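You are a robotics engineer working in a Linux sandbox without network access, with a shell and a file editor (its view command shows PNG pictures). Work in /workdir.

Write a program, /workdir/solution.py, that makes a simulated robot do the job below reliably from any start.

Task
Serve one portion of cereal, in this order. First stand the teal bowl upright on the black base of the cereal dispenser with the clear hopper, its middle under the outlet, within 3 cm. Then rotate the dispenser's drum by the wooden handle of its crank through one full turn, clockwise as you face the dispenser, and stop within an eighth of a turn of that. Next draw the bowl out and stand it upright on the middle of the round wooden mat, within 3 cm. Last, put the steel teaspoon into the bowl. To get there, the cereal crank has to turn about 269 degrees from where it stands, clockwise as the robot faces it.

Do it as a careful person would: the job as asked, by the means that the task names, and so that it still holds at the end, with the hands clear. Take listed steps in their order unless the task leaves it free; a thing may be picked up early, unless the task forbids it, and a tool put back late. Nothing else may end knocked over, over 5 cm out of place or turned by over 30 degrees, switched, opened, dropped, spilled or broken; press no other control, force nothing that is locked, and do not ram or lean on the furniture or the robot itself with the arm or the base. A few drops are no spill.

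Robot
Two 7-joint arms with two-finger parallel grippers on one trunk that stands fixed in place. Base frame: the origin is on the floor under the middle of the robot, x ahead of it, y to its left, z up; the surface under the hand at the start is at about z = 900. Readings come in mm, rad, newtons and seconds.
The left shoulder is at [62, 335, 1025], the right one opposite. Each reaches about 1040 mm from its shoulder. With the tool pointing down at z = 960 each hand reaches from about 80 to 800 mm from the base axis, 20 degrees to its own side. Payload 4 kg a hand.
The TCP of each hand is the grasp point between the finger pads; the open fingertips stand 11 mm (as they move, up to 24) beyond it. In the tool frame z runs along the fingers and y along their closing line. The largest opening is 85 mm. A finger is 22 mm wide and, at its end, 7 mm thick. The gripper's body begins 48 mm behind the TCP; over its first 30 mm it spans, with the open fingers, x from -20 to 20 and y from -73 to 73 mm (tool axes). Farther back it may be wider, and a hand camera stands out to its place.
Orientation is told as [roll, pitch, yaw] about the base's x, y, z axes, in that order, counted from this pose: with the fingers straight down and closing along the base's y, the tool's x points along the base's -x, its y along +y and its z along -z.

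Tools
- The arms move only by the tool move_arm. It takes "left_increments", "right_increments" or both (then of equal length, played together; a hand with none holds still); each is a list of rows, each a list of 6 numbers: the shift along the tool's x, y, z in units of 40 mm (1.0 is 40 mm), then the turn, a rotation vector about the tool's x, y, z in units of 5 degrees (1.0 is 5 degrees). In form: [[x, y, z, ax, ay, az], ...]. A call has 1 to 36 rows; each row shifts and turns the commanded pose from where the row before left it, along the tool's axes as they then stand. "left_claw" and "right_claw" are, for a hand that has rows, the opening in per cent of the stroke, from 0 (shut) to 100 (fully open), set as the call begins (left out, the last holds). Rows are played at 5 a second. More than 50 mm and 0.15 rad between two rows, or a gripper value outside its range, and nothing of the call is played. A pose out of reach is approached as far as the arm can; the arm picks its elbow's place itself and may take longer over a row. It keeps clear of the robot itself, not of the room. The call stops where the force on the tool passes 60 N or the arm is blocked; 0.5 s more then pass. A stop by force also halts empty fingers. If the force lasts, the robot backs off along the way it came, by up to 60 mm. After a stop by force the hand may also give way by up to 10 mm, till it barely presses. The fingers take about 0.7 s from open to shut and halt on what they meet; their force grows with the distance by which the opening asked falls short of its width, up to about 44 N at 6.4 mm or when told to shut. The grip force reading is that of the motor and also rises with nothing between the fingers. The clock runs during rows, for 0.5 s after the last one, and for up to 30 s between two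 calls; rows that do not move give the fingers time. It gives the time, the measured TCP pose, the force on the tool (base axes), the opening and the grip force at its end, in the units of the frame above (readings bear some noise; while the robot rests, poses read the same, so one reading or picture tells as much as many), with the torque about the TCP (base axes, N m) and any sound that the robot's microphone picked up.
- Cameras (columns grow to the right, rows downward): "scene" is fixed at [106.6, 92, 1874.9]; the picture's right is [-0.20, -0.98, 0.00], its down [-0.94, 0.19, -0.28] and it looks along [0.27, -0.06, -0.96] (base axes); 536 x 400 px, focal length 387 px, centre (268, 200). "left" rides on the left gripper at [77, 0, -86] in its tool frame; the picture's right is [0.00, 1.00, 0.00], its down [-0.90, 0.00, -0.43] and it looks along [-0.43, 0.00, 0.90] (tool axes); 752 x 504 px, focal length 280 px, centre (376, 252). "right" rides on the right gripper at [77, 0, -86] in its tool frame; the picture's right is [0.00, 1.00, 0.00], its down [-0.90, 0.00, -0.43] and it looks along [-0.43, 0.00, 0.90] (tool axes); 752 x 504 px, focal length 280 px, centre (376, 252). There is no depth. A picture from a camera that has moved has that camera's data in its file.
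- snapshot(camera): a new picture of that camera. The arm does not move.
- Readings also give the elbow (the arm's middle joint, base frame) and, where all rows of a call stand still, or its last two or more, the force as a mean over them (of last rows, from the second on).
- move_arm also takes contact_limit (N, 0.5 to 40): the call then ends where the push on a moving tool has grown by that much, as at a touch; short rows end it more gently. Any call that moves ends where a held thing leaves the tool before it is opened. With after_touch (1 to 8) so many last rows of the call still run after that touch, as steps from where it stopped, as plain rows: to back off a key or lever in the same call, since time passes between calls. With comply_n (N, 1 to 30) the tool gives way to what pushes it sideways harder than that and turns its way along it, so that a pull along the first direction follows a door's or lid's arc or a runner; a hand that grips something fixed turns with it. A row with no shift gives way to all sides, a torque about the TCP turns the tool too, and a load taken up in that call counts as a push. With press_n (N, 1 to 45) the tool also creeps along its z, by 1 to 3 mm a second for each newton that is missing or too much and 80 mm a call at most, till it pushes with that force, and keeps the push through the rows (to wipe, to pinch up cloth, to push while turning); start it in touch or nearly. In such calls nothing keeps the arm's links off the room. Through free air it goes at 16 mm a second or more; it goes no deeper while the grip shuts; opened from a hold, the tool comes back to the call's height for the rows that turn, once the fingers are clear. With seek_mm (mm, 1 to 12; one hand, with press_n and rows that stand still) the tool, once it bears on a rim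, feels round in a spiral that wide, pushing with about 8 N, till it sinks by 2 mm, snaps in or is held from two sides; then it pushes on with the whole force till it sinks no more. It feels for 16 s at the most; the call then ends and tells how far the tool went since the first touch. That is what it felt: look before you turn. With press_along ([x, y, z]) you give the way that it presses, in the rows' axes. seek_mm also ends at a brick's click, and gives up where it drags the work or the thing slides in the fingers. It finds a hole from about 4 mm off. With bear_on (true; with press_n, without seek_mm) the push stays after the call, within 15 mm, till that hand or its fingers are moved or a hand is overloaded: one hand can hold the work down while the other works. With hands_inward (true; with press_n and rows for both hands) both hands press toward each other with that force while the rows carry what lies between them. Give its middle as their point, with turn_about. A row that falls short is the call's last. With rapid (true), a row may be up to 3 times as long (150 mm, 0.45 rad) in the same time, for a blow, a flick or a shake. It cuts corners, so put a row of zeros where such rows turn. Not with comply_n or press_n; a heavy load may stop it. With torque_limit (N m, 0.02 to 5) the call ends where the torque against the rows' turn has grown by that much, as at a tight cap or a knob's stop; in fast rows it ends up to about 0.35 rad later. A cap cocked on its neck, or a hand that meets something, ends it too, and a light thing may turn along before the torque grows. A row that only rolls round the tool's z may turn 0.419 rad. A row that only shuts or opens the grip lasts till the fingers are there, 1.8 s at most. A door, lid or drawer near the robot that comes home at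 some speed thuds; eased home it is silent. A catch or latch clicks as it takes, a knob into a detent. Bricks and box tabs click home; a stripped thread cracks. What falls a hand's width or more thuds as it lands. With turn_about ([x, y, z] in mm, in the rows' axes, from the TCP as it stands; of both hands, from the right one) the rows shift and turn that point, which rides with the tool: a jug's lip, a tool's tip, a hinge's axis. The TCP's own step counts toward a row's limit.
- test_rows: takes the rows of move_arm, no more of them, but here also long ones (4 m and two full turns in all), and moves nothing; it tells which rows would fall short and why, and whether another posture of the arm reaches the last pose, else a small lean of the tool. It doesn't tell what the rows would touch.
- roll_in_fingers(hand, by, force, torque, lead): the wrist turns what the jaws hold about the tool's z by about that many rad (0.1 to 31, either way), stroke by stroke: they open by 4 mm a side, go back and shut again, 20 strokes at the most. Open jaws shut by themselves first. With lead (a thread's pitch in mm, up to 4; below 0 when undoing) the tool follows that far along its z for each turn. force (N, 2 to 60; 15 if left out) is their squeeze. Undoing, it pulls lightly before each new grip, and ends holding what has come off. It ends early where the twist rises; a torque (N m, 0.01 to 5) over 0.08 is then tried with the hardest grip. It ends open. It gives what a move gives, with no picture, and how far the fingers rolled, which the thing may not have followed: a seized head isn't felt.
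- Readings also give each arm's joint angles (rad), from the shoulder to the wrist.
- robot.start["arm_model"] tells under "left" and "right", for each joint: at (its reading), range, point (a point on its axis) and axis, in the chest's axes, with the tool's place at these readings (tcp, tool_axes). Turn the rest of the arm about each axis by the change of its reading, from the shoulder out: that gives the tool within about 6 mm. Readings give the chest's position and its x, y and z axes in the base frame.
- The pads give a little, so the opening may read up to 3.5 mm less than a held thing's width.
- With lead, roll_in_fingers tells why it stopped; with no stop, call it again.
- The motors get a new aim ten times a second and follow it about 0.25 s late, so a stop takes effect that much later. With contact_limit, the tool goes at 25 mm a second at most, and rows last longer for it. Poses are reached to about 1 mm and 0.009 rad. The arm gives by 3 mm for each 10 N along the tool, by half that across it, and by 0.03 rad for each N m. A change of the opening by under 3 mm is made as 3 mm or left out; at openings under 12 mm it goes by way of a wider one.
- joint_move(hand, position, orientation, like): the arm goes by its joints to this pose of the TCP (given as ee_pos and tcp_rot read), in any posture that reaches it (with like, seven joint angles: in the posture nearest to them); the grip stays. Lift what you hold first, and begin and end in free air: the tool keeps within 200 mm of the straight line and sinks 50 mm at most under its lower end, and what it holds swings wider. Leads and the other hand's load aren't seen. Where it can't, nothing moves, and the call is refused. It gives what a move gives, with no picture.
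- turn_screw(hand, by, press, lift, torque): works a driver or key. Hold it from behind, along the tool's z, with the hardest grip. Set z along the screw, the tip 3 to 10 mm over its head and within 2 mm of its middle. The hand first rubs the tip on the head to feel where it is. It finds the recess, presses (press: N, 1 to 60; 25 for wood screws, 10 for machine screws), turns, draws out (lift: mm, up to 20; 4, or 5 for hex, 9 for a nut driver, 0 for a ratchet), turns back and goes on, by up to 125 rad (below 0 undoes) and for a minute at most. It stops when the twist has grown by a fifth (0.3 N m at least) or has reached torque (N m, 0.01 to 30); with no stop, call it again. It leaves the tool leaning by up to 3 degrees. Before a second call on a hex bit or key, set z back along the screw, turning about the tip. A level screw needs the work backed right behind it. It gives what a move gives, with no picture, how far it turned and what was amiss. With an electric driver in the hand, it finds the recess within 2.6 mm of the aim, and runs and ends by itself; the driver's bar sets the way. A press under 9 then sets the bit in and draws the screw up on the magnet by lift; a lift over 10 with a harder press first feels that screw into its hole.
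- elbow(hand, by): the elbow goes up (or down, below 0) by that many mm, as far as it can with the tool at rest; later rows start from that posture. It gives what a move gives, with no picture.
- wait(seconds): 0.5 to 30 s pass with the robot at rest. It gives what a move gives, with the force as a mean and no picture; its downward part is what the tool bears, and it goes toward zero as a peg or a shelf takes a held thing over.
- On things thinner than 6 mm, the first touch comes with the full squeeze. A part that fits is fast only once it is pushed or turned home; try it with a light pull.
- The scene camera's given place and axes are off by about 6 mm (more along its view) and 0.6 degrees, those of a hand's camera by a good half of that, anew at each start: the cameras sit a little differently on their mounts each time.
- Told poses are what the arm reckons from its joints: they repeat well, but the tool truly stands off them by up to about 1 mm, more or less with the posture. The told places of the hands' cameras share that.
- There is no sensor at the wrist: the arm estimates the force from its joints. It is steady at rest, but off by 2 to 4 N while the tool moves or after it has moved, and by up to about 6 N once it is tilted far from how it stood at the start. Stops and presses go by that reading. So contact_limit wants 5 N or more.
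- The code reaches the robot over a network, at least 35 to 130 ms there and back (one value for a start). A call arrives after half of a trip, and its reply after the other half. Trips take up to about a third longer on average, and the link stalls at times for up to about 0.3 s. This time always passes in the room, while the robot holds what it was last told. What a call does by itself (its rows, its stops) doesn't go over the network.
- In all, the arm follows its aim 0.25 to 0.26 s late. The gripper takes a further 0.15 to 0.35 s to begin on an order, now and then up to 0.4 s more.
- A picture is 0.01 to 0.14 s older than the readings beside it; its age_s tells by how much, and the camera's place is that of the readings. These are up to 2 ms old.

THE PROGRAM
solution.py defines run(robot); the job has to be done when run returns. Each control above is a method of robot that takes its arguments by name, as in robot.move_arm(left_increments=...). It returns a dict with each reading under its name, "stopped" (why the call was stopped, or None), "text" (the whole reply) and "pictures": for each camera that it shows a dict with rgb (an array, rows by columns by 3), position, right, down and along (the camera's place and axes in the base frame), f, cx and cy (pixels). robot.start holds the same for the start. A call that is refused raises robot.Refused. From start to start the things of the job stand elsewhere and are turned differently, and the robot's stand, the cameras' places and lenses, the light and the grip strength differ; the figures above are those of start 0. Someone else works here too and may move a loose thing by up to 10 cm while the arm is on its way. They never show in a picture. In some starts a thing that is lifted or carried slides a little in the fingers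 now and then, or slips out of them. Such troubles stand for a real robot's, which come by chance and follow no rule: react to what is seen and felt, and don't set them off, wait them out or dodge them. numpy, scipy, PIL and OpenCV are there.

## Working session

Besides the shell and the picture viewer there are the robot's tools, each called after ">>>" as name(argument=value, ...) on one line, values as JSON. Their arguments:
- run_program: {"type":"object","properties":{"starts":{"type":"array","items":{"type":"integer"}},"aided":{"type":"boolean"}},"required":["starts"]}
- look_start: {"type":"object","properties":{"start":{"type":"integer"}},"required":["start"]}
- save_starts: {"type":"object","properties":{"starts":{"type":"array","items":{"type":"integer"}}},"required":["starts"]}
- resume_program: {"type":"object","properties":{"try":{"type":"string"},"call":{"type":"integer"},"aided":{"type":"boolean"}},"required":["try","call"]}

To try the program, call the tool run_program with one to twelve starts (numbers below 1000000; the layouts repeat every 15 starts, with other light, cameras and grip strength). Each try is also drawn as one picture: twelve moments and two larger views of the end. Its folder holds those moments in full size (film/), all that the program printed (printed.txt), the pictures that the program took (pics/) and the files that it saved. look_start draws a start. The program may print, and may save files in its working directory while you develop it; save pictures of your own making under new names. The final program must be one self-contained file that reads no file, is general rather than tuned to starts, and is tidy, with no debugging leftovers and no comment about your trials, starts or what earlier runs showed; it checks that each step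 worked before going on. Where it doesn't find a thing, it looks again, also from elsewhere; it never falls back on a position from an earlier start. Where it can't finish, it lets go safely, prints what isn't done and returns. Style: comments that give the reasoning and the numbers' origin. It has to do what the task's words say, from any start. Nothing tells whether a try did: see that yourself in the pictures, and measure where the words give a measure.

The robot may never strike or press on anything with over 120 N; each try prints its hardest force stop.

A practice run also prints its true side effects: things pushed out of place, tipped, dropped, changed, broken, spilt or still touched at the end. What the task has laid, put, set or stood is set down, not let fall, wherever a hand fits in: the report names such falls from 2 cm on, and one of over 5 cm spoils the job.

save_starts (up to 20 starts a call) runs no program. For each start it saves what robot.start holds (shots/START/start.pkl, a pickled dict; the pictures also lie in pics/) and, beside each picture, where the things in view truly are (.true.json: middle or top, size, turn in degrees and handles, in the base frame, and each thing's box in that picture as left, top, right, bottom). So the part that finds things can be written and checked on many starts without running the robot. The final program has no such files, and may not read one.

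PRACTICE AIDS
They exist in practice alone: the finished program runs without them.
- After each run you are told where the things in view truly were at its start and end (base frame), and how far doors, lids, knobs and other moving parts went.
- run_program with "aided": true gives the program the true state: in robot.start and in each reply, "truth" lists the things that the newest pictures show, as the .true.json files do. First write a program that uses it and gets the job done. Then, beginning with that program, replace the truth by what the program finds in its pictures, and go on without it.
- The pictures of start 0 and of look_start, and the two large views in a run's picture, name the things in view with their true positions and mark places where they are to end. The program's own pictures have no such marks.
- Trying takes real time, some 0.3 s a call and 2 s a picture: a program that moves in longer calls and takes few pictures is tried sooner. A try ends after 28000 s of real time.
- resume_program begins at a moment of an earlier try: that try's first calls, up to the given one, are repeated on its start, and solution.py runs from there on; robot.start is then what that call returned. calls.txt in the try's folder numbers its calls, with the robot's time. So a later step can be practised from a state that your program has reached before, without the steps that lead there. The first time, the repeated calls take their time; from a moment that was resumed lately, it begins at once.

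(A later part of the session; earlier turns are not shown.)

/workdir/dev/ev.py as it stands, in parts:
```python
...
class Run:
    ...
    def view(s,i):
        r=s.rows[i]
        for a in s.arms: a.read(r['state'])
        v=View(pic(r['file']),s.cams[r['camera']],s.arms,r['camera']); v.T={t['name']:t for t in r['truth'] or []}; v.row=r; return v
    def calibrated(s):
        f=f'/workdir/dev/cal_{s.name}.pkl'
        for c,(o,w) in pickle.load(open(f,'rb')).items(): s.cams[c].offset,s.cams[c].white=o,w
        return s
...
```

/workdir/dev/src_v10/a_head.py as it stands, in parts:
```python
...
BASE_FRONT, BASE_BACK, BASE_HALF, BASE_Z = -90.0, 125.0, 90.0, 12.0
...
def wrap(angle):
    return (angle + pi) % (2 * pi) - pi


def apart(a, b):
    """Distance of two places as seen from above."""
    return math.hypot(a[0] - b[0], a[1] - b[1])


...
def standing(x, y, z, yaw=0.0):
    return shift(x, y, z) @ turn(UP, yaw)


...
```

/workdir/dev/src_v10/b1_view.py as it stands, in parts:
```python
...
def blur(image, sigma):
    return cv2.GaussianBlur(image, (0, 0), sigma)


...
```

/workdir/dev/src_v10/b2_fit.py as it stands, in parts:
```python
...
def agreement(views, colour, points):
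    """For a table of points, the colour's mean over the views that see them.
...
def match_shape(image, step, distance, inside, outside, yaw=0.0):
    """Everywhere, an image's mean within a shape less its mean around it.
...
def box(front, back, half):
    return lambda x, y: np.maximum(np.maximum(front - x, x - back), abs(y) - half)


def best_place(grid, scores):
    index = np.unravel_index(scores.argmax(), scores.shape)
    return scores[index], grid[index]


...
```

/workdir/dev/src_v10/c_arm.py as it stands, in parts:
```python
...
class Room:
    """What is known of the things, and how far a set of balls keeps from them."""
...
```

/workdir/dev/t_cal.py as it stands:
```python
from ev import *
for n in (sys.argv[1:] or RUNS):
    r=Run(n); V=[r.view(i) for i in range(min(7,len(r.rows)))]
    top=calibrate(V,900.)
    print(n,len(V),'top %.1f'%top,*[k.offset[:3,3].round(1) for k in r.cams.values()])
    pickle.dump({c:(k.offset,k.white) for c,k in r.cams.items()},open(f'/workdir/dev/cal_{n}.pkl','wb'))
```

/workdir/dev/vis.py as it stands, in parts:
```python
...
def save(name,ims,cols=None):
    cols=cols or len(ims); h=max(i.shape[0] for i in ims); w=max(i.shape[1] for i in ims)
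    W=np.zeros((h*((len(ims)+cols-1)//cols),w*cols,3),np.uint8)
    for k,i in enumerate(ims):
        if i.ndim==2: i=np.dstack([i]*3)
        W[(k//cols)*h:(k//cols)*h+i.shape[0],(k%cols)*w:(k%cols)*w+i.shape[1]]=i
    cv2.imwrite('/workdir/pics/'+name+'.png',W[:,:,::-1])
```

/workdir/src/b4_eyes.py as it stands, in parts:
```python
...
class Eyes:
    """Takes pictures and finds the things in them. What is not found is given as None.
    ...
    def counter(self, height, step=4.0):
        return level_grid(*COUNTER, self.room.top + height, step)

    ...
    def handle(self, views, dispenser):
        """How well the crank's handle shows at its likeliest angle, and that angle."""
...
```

```bash
cd /workdir/dev; python t_cal.py $(cd ../runs; ls -d 014_*) >/dev/null; cat > t_d2.py <<'E'
from ev import *
import ev
for n in sys.argv[1:]:
    r=Run(n).calibrated(); views=[r.view(i) for i in range(7)]; e=Eyes(None,Room(),[]); t=r.T.get('spot under the cereal dispenser')
    grid=e.counter(BASE_Z); dark=agreement(views,'dark',grid); cereal=blur(agreement(views,'wood',e.counter(235)),5); C=[]
    for yaw in np.radians(range(0,360,5)):
        base=match_shape(dark,4,box(BASE_FRONT,BASE_BACK,BASE_HALF),(-50,-4),(4,24),yaw)
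        score,(x,y,_)=best_place(grid,base+.5*cereal); pose=standing(x,y,900,yaw); h=e.handle(views,pose)[0]
        C.append((score+.2*h,score,h,math.degrees(wrap(yaw)),x,y))
    C.sort(reverse=True); print(n,t and (t['top'],t['yaw']+90)); [print('  %.3f %.3f %.2f yaw %.0f %.0f %.0f'%c) for c in C[:3]]
    if n.endswith('85'): save('m',[cv2.resize((a*255).astype(np.uint8),None,fx=2,fy=2) for a in (dark,cereal)]+[v.rgb[:490,:660] for v in views[:4]],3)
E
python t_d2.py $(cd ../runs; ls -d 014_* 013_*)
```

```text
013_start60 ([609.0, 20.0, 912.0], 0.0)
  0.842 0.676 0.83 yaw 0 600 20
  0.820 0.709 0.56 yaw -180 636 20
  0.800 0.691 0.54 yaw -175 636 20
013_start62 ([698.0, -80.0, 912.0], 0.0)
  0.938 0.768 0.85 yaw 0 692 -76
  0.900 0.782 0.59 yaw -180 724 -76
  0.900 0.753 0.74 yaw 5 692 -80
013_start63 ([742.0, -80.0, 912.0], 0.0)
  1.129 0.948 0.91 yaw 0 736 -76
  1.096 0.928 0.84 yaw 5 740 -80
  1.075 0.952 0.62 yaw -180 768 -80
013_start65 ([597.0, -80.0, 912.0], 0.0)
  0.954 0.780 0.87 yaw 0 592 -76
  0.923 0.779 0.72 yaw -180 624 -76
  0.910 0.769 0.70 yaw 5 592 -80
013_start66 ([783.0, -151.0, 912.0], -45.0)
  0.893 0.719 0.87 yaw -45 772 -144
  0.877 0.712 0.82 yaw -40 772 -144
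  0.841 0.698 0.71 yaw -50 772 -140
013_start68 ([610.0, -158.0, 912.0], 0.0)
  0.965 0.800 0.83 yaw 0 604 -152
  0.945 0.775 0.85 yaw 5 604 -156
  0.921 0.779 0.71 yaw 175 636 -156
013_start72 ([760.0, -161.0, 912.0], 0.0)
  0.889 0.706 0.91 yaw 5 752 -152
  0.873 0.716 0.78 yaw 0 752 -152
  0.873 0.695 0.89 yaw 10 752 -148
013_start74 ([760.0, -53.0, 912.0], 0.0)
  0.965 0.772 0.96 yaw 0 752 -56
  0.895 0.783 0.56 yaw -180 784 -56
  0.885 0.764 0.60 yaw -175 784 -56
014_start75 ([609.0, 20.0, 912.0], 0.0)
  0.908 0.736 0.86 yaw 0 600 20
  0.873 0.757 0.58 yaw -180 636 20
  0.856 0.739 0.58 yaw 175 636 20
014_start76 ([560.0, -36.0, 912.0], 0.0)
  0.678 0.531 0.73 yaw 0 552 -32
  0.676 0.532 0.72 yaw 5 556 -36
  0.647 0.508 0.69 yaw -180 588 -32
014_start78 ([742.0, -80.0, 912.0], 0.0)
  0.947 0.778 0.85 yaw 0 736 -76
  0.925 0.793 0.66 yaw -180 768 -76
  0.921 0.763 0.79 yaw 5 740 -80
014_start79 ([710.0, -84.0, 912.0], 0.0)
  0.687 0.550 0.68 yaw -15 716 -104
  0.667 0.541 0.63 yaw -10 704 -104
  0.657 0.551 0.53 yaw -180 736 -80
014_start82 ([660.0, -146.0, 912.0], 0.0)
  1.069 0.876 0.97 yaw 0 656 -144
  1.038 0.856 0.91 yaw 5 656 -144
  1.027 0.872 0.78 yaw -5 656 -144
014_start84 ([630.0, -80.0, 912.0], 0.0)
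  0.887 0.713 0.87 yaw 0 628 -76
  0.857 0.702 0.78 yaw 5 628 -80
  0.850 0.733 0.59 yaw -180 660 -76
014_start85 ([610.0, -73.0, 912.0], 0.0)
  0.738 0.594 0.72 yaw -180 636 -80
  0.737 0.582 0.78 yaw -15 616 -96
  0.732 0.579 0.77 yaw -10 604 -88
014_start86 ([710.0, -158.0, 912.0], 0.0)
  1.006 0.831 0.88 yaw 0 700 -152
  0.984 0.802 0.91 yaw 5 700 -152
  0.941 0.823 0.59 yaw -180 736 -152
```

View /workdir/pics/m.png

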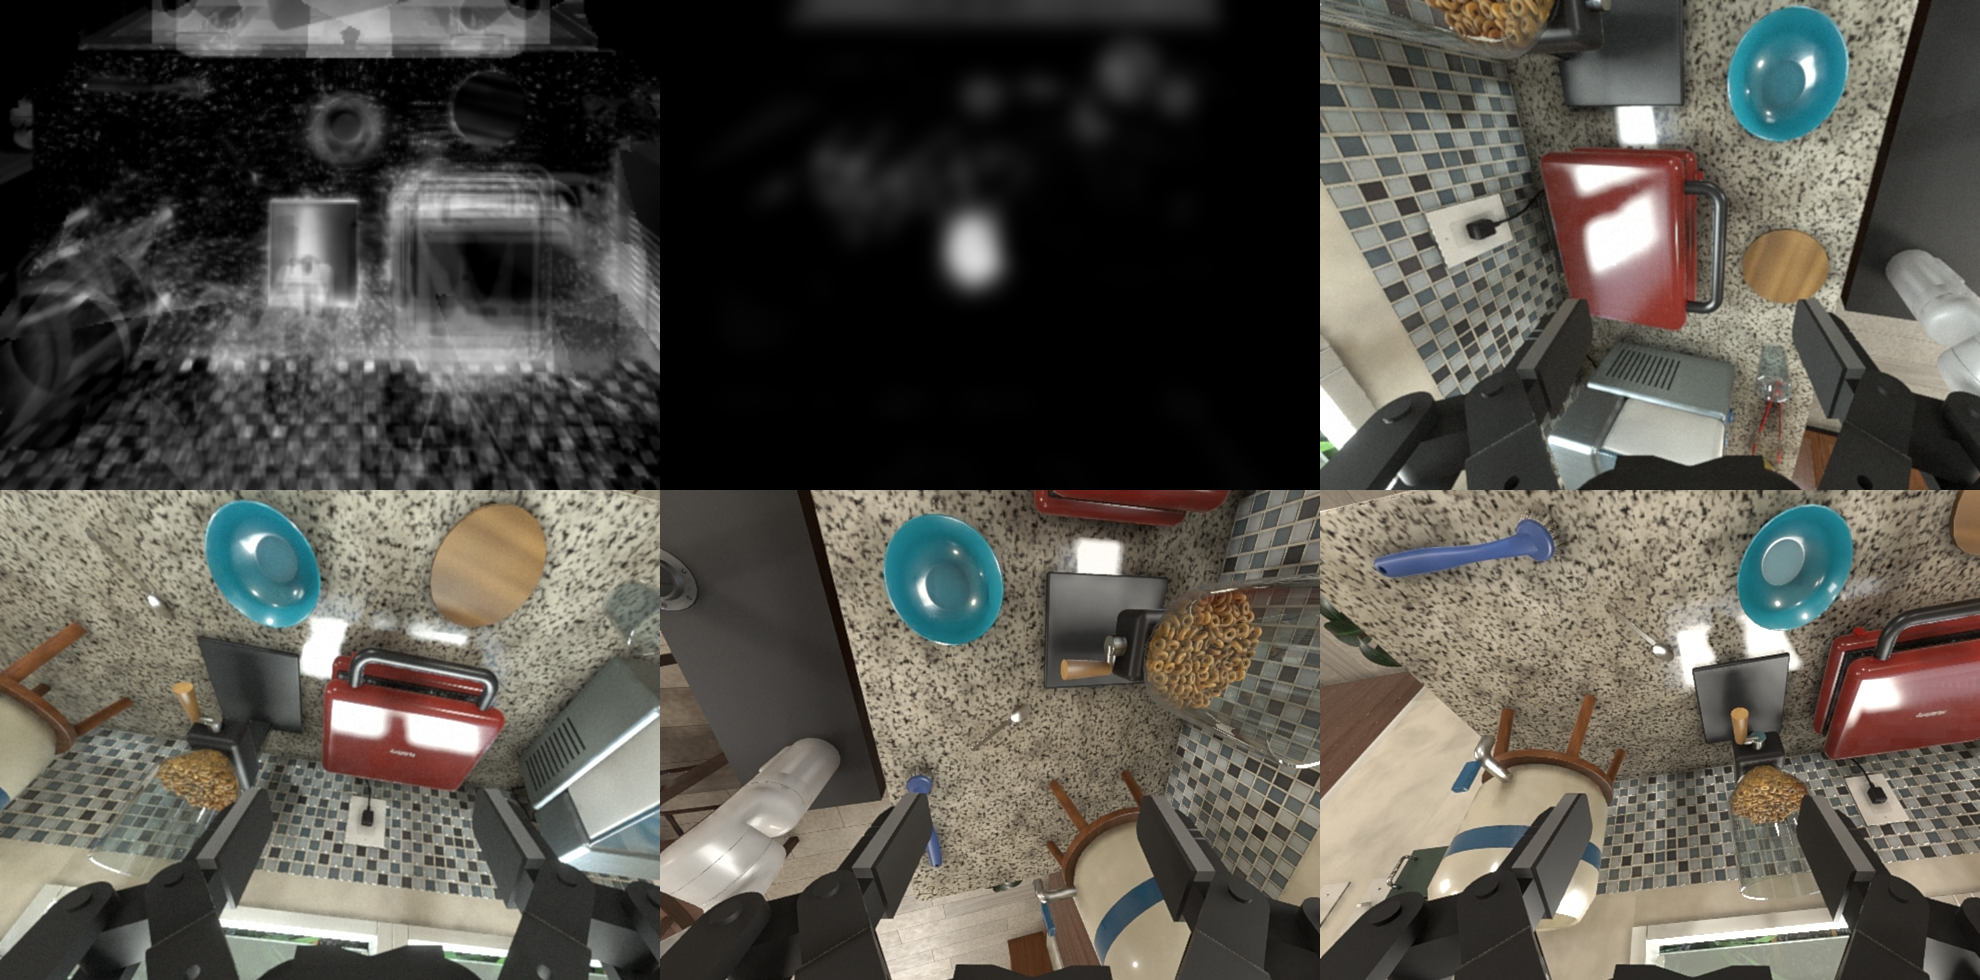

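```bash
cd /workdir/dev; cat > t_d2.py <<'E'
from ev import *
for n in sys.argv[1:]:
    r=Run(n).calibrated(); views=[r.view(i) for i in range(7)]; e=Eyes(None,Room(),[]); t=r.T.get('spot under the cereal dispenser')
    grid=e.counter(BASE_Z); dark=agreement(views,'dark',grid); cereal=blur(agreement(views,'wood',e.counter(235)),5); print(n[-2:],end=' ')
    for ins,out,w in (((-50,-4),(4,24),.5),((-14,-2),(2,14),.5),((-10,0),(0,10),.3),((-24,-2),(2,14),.5)):
        C=[]
        for yaw in np.radians(range(-100,101,5)):
            base=match_shape(dark,4,box(BASE_FRONT,BASE_BACK,BASE_HALF),ins,out,yaw)
            score,(x,y,_)=best_place(grid,base+w*cereal); pose=standing(x,y,900,yaw); h=e.handle(views,pose)[0]
            C.append((score+.2*h,math.degrees(yaw)-t['yaw']-90,apart((x,y),t['top'])))
        C.sort(reverse=True); print('| %.2f %3.0f %2.0f m %.2f'%(*C[0],C[0][0]-max(c[0] for c in C if abs(c[1]-C[0][1])>17)),end=' ')
    print()
E
python t_d2.py $(cd ../runs; ls -d 014_* 013_*)
```

```text
60 | 0.84   0  9 m 0.16 | 0.83   0  5 m 0.28 | 0.69   0  5 m 0.31 | 0.81   0  5 m 0.23 
62 | 0.94   0  7 m 0.10 | 0.91   0  7 m 0.21 | 0.72   0  7 m 0.24 | 0.88   0  7 m 0.15 
63 | 1.13   0  7 m 0.18 | 1.04   0  6 m 0.26 | 0.81   0  6 m 0.28 | 1.05   0  6 m 0.23 
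65 | 0.95   0  6 m 0.13 | 0.92   0  6 m 0.23 | 0.74   0  6 m 0.28 | 0.90   0  6 m 0.18 
66 | 0.89   0 13 m 0.14 | 0.83   0 10 m 0.20 | 0.68   0 10 m 0.24 | 0.82   0 10 m 0.15 
68 | 0.97   0  8 m 0.16 | 0.92   0  8 m 0.23 | 0.72   0  8 m 0.25 | 0.90   0  6 m 0.18 
72 | 0.89   5 12 m 0.08 | 0.85   0 12 m 0.14 | 0.65   0 12 m 0.18 | 0.81   5 12 m 0.09 
74 | 0.96   0  9 m 0.14 | 0.91   0  8 m 0.22 | 0.72   0  9 m 0.23 | 0.90   0  8 m 0.17 
75 | 0.91   0  9 m 0.20 | 0.87   0  5 m 0.28 | 0.70   0  5 m 0.30 | 0.87   0  5 m 0.25 
76 | 0.68   0  9 m 0.05 | 0.69   0  6 m 0.10 | 0.56   0  6 m 0.16 | 0.65   5  9 m 0.07 
78 | 0.95   0  7 m 0.11 | 0.91   0  7 m 0.19 | 0.72   0  7 m 0.24 | 0.88   0  7 m 0.14 
79 | 0.69 -15 21 m 0.06 | 0.68   0  7 m 0.13 | 0.55   0  7 m 0.17 | 0.62 -15 20 m 0.06 
82 | 1.07   0  4 m 0.16 | 0.96   0  4 m 0.24 | 0.76   0  4 m 0.26 | 0.98   0  4 m 0.21 
84 | 0.89   0  4 m 0.10 | 0.87   0  4 m 0.20 | 0.70   0  7 m 0.25 | 0.85   0  4 m 0.14 
85 | 0.74 -15 24 m 0.06 | 0.74   0  6 m 0.15 | 0.60   0  7 m 0.20 | 0.71   0  4 m 0.10 
86 | 1.01   0 12 m 0.16 | 0.98   0  8 m 0.26 | 0.78   0  8 m 0.28 | 0.95   0  8 m 0.19 
```

```bash
cd /workdir; cat mk.sh; wc -l src/*; ls runs | tail -30
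```

```text
#!/bin/bash
# usage: mk.sh dev|final
cd /workdir
F="src/a_head.py src/b1_view.py src/b2_fit.py src/b3_spoon.py src/b4_eyes.py src/c_arm.py src/d_job.py"
join() { python - "$@" <<'P'
import sys
print("\n\n\n".join(open(f).read().strip("\n") for f in sys.argv[1:]))
P
}
case $1 in
 dev) join $F src/z_debug.py > solution.py;;
 final) join $F | grep -v '^ *log(' > solution.py;;
esac
[ $1 = exp ] && join $F src/z_debug.py src/z_exp.py > solution.py; true
  145 src/a_head.py
  180 src/b1_view.py
  140 src/b2_fit.py
   91 src/b3_spoon.py
  189 src/b4_eyes.py
   27 src/b_stub.py
  230 src/c_arm.py
  765 src/d_job.py
   44 src/x_spoon.py
   31 src/z_debug.py
   36 src/z_exp.py
 1878 total
009_start47
009_start48
009_start49
009_start50
009_start51
009_start52
009_start53
009_start54
009_start55
009_start57
009_start58
010_start51
011_start51
012_start51
013_start60
013_start62
013_start63
013_start65
013_start66
013_start68
013_start72
013_start74
014_start75
014_start76
014_start78
014_start79
014_start82
014_start84
014_start85
014_start86
```

```bash
cd /workdir; cat src/a_head.py src/b1_view.py
```

```text
"""Serve one portion of cereal: bowl under the outlet, crank round, bowl onto the mat, spoon in.

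The cameras are first calibrated on the speckled counter. Every thing is found by fitting its
known shape to several pictures, is looked at again just before it is touched, and is measured
once more after each step. Lengths are mm, angles rad, poses 4 x 4 matrices in the base frame.
The sizes of the things and of the hand were read off rectified close-up pictures.
"""
import contextlib
import functools
import itertools
import math
from math import cos, pi, radians, sin
from typing import Callable, NamedTuple

import cv2
import numpy as np
from scipy.optimize import least_squares
from scipy.spatial.transform import Rotation

X, Y, UP = np.eye(3)

# Bowl: outer (radius, height) from foot to rim. Its wall leans out by 25 degrees at the rim.
BOWL = ((30.0, 0.0), (52.0, 18.0), (63.0, 38.0), (72.0, 59.0))
FOOT_R, (RIM_R, RIM_Z), WALL_LEAN = BOWL[0][0], BOWL[-1], radians(25)
MAT_R, MAT_Z = 75.0, 10.0
# Dispenser. Its frame lies on the counter under the outlet, x pointing to its back.
BASE_FRONT, BASE_BACK, BASE_HALF, BASE_Z = -90.0, 125.0, 90.0, 12.0
AXLE_Z, CRANK_R = 163.0, 26.0
HANDLE_END, HANDLE_ROOT = -112.0, -55.0
HANDLE_RADII = 11.8, 8.6  # at its end and at its root
# The task gives 269 degrees as the way from where the crank stands to the drum's full turn.
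CRANK_TURN = radians(269)
# Spoon. Its frame lies on the counter under the tip of its head, x pointing along the handle.
SPOON_LENGTH, HEAD_LENGTH, HEAD_WIDTH, STEM_WIDTH = 136.0, 43.0, 29.0, 9.5
SPOON_Z = 4.0  # height of its outline
CROCK_R, CROCK_BAND_Z = 105.0, 286.0  # the water crock beside the dispenser, at its blue band
TIPS = 24.0  # nearly shut fingertips stand this far beyond the TCP
STROKE = 85.0


class Trouble(Exception):
    """An attempt went wrong; the step that made it may look and try again."""


class NoWay(Trouble):
    """No arm can go where it should."""


class Undone(Trouble):
    """What the step before had brought about no longer holds, so that step comes again."""


# ------------------------------------------------------------------ geometry

def unit(v):
    return np.asarray(v, float) / np.linalg.norm(v)


def wrap(angle):
    return (angle + pi) % (2 * pi) - pi


def apart(a, b):
    """Distance of two places as seen from above."""
    return math.hypot(a[0] - b[0], a[1] - b[1])


def heading(pose):
    """Where a pose's x axis points, as seen from above."""
    return math.atan2(pose[1, 0], pose[0, 0])


def leaning(pose):
    """The angle of a pose's z axis from upright."""
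    return math.acos(min(1, pose[2, 2]))


def shift(x, y, z):
    pose = np.eye(4)
    pose[:3, 3] = x, y, z
    return pose


def turn(axis, angle):
    x, y, z = axis
    cross = np.array([[0, -z, y], [z, 0, -x], [-y, x, 0]])
    pose = np.eye(4)
    pose[:3, :3] += sin(angle) * cross + (1 - cos(angle)) * cross @ cross
    return pose


def standing(x, y, z, yaw=0.0):
    return shift(x, y, z) @ turn(UP, yaw)


def frame(origin, z, x):
    """The pose with this origin and z axis whose x axis lies nearest to x."""
    z = unit(z)
    x = unit(x - z * np.dot(x, z))
    pose = shift(*origin)
    pose[:3, :3] = np.column_stack([x, np.cross(z, x), z])
    return pose


def carry(pose, points):
    """Points given in a pose's frame, in the frame that the pose is given in."""
    return np.asarray(points, float) @ pose[:3, :3].T + pose[:3, 3]


def ring(radius, z, count):
    angles = np.linspace(0, 2 * pi, count, endpoint=False)
    return np.column_stack([radius * np.cos(angles), radius * np.sin(angles), np.full(count, z)])


def rotation_vector(matrix):
    return Rotation.from_matrix(matrix[:3, :3]).as_rotvec()


def straight(poses, step, swing):
    """The poses after the first, filled in so that no stride is over step mm or swing rad."""
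    dense = []
    for a, b in zip(poses, poses[1:]):
        way, spin = b[:3, 3] - a[:3, 3], rotation_vector(a[:3, :3].T @ b[:3, :3])
        angle = np.linalg.norm(spin)
        count = max(1, math.ceil(max(np.linalg.norm(way) / step, angle / swing)))
        dense += [shift(*way * k / count) @ a @ turn(spin / max(angle, 1e-9), angle * k / count)
                  for k in range(1, count + 1)]
    return dense


def blend(keys, step, swing):
    """Rows (x, y, z, yaw, tilt) filled in evenly between the key rows, the first included."""
    keys = np.array(keys, float)
    dense = [keys[0]]
    for a, b in zip(keys, keys[1:]):
        count = math.ceil(max(np.linalg.norm((b - a)[:3]) / step, abs(b - a)[3:].max() / swing))
        dense += [a + (b - a) * k / count for k in range(1, count + 1)]
    return dense


def handle_place(angle, x):
    """A point on the handle's axis in the dispenser's frame; the angle counts clockwise from up."""
    return np.array([x, -CRANK_R * sin(angle), AXLE_Z + CRANK_R * cos(angle)])


# ------------------------------------------------------------------ pictures

HAND_CAMERA = np.array([77.0, 0.0, -86.0])  # in the tool frame
# The part of the counter that the hands may come near, as x and y ranges.
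COUNTER = (120, 1100), (-700, 620)


def ramp(value, low, high):
    return np.clip((value - low) / (high - low), 0, 1)


# In log colours the counter scatters by 0.04. The things read (red - green, green - blue): bowl
# (-0.9, -0.2), mat, handle and cereal (0.2, 0.25), crock's band (-0.35, -0.27), press (0.5, 0).
COLOURS = {
    "teal": lambda r, g, b: ramp(2 * g - r - b, 0.1, 0.6),
    "wood": lambda r, g, b: ramp(np.minimum(r - g, g - b), 0.02, 0.16),
    "blue": lambda r, g, b: ramp(np.minimum(g - r, b - g), 0.08, 0.22) * ramp(2 * g - r - b, 0.45, 0.3),
    "red": lambda r, g, b: ramp(r - 2 * g + b, 0.05, 0.4),
    "dark": lambda r, g, b: ramp((r + g + b) / 3, 0.2, -0.9),
}


def blur(image, sigma):
    return cv2.GaussianBlur(image, (0, 0), sigma)


def level_grid(x_range, y_range, z, step):
    """Points on a level plane; rows run along x and columns along y."""
    x, y = np.meshgrid(np.arange(*x_range, step), np.arange(*y_range, step), indexing="ij")
    return np.dstack([x, y, np.full(x.shape, z)])


class Camera:
    """What calibration tells of a camera: its offset from the told pose, and its white."""

    def __init__(self):
        self.offset = np.eye(4)
        self.white = np.zeros(3, np.float32)


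class View:
    """One picture with its camera's pose, and a mask of the pixels that the robot leaves free."""

    def __init__(self, picture, camera, arms, side):
        self.camera, self.side = camera, side
        self.told = frame(picture["position"], picture["along"], np.array(picture["right"]))
        self.focal, self.centre = picture["f"], np.array([picture["cx"], picture["cy"]]) - 0.5
        self.rgb = np.array(picture["rgb"], np.uint8)
        rows, columns = np.indices(self.rgb.shape[:2])
        free = np.ones(rows.shape, np.uint8)
        for arm in arms:
            centres, radii = arm.balls(arm.joints)
            if arm.side == side:
                centres = centres[:Arm.LINK_BALLS]
                # The fingers begin just under the picture's middle and spread toward its corners;
                # their tips lie 135 mm from the lens.
                across = abs(columns - self.centre[0]) / self.focal - arm.gap / 2 / 135
                outline = np.interp(across, (-0.04, -0.02, 0.18, 0.23, 0.4, 1.2), (0.4, 0.07, 0.07, 0.26, 0.28, 0.72))
                free[rows > self.centre[1] + self.focal * outline] = 0
            for centre, radius in zip(centres, radii):
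                depth = (centre - self.told[:3, 3]) @ self.told[:3, 2]
                if depth > 2 * radius:
                    pixel = tuple(self.project(centre).astype(int).tolist())
                    cv2.circle(free, pixel, int(self.focal * (radius + 10) / depth), 0, -1)
        self.free = free
        self.features = {}

    @property
    def pose(self):
        return self.told @ self.camera.offset

    def project(self, points):
        local = carry(np.linalg.inv(self.pose), points)
        depth = local[..., 2:]
        return np.where(depth > 20, self.centre + self.focal * local[..., :2] / np.maximum(depth, 20), -1e4)

    def rays(self, pixels):
        """The pixels' directions in the camera's own axes."""
        flat = (pixels - self.centre) / self.focal
        return np.concatenate([flat, np.ones_like(flat[..., :1])], axis=-1)

    def sample(self, image, pixels):
        """An image's values at a table of pixels, and which of these are free."""
        pixels = pixels.astype(np.float32)
        return (cv2.remap(image, pixels, None, cv2.INTER_LINEAR),
                cv2.remap(self.free, pixels, None, cv2.INTER_NEAREST) > 0)

    def footprint(self, points):
        """How many mm of a level plane a pixel covers there, the long way."""
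        way = points - self.pose[:3, 3]
        depth = np.maximum(way @ self.pose[:3, 2], 20)
        return depth / self.focal * np.sqrt(np.linalg.norm(way, axis=-1) / abs(way[..., 2]))

    def logs(self):
        """Log colours, 0 for the counter's own; the 10 keeps the grain of blacks small."""
        return np.log(self.rgb + np.float32(10)) - self.camera.white

    def feature(self, name):
        """For each pixel, from 0 to 1, how much it has this colour."""
        if name not in self.features:
            self.features[name] = COLOURS[name](*cv2.split(blur(self.logs(), 0.7)))
        return self.features[name]


def speckle_matches(views, top):
    """Rows (view, pixel, other view, its pixel, mm per pixel) of the same speckles of the counter."""
    step, half, search = 1.5, 16, 12  # patches of 50 mm, sought within 18 mm
    grid = level_grid(*COUNTER, top, step)
    maps = []
    for view in views:
        grey, free = view.sample(view.logs().mean(2), view.project(grid))
        usable = cv2.erode(free.astype(np.uint8), np.ones((2 * half + 9,) * 2, np.uint8)) > 0
        maps.append((blur(grey, 1) - blur(grey, 5), usable))
    matches, edge = [], half + search
    for row, column in itertools.product(*(range(edge, size - edge, 30) for size in grid.shape[:2])):
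        place = grid[row, column]
        sizes = {index: view.footprint(place) for index, view in enumerate(views) if maps[index][1][row, column]}
        for a, b in itertools.combinations([index for index in sizes if sizes[index] < 4], 2):
            patch = maps[a][0][row - half:row + half + 1, column - half:column + half + 1]
            around = maps[b][0][row - edge:row + edge + 1, column - edge:column + edge + 1]
            scores = cv2.matchTemplate(around, patch, cv2.TM_CCOEFF_NORMED)
            i, j = np.unravel_index(scores.argmax(), scores.shape)
            # A true match is a sharp peak inside the window; an edge or a plain face gives a ridge.
            if (scores[i, j] > 0.65 and 0 < min(i, j) and max(i, j) < 2 * search
                    and (scores > scores[i, j] - 0.25).sum() < 30):
                moved = [i + peak_offset(*scores[i - 1:i + 2, j]) - search,
                         j + peak_offset(*scores[i, j - 1:j + 2]) - search, 0]
                matches.append((a, views[a].project(place), b, views[b].project(place + step * np.array(moved)),
                                math.hypot(sizes[a], sizes[b])))
    return matches


def peak_offset(before, at, after):
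    """Where the parabola through three evenly spaced values peaks, from the middle one."""
    return (after - before) / (2 * np.maximum(2 * at - before - after, 1e-6))


def small_pose(numbers):
    """A pose from a shift and a rotation vector."""
    pose = shift(*numbers[:3])
    pose[:3, :3] = Rotation.from_rotvec(numbers[3:]).as_matrix()
    return pose


def calibrate(views, top):
    """Set the cameras' offsets so that all views agree on the speckles; returns the counter's height."""
    cameras = list({id(view.camera): view.camera for view in views}.values())
    grid = level_grid(*COUNTER, top, 8)
    for camera in cameras:
        samples = [view.sample(view.logs(), view.project(grid)) for view in views if view.camera is camera]
        colours = np.vstack([colours[free] for colours, free in samples])
        greys = colours.mean(1, keepdims=True)
        # Most of what lies in the counter's plane is the counter, so the median is its colour.
        camera.white = camera.white + np.median(colours - greys, 0) + np.median(greys)
    matches = speckle_matches(views, top)
    if len(matches) < 50:
        return top
    first, first_pixels, second, second_pixels, sizes = map(np.array, zip(*matches))
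    ends = [(indices, np.array([views[index].rays(pixel) for index, pixel in zip(indices, pixels)]))
            for indices, pixels in ((first, first_pixels), (second, second_pixels))]
    # The task tells how far the mounts are off: 6 mm and 0.6 degrees, a hand's half of that.
    spreads = np.array([[6, 6, 12, 0.01, 0.01, 0.01]] * len(cameras))
    for view in views:
        if view.side != "scene":
            spreads[cameras.index(view.camera)] = 3, 3, 7, 0.006, 0.006, 0.006

    def misfit(numbers):
        for camera, offset in zip(cameras, numbers[1:].reshape(-1, 6) * spreads):
            camera.offset = small_pose(offset)
        poses, places = np.array([view.pose for view in views]), []
        for indices, rays in ends:
            origins, ways = poses[indices, :3, 3], np.einsum("nij,nj->ni", poses[indices, :3, :3], rays)
            places.append(origins[:, :2] + ways[:, :2] * (top + numbers[0] - origins[:, 2:]) / ways[:, 2:])
        # The matches of a view share the error of the arm's pose, so each counts only for a little.
        return np.concatenate([((places[0] - places[1]) / sizes[:, None]).ravel(), numbers / 2, 8 * numbers[:1]])

    solution = least_squares(misfit, np.zeros(1 + spreads.size), loss="soft_l1", f_scale=0.5).x
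    return top + solution[0]
```

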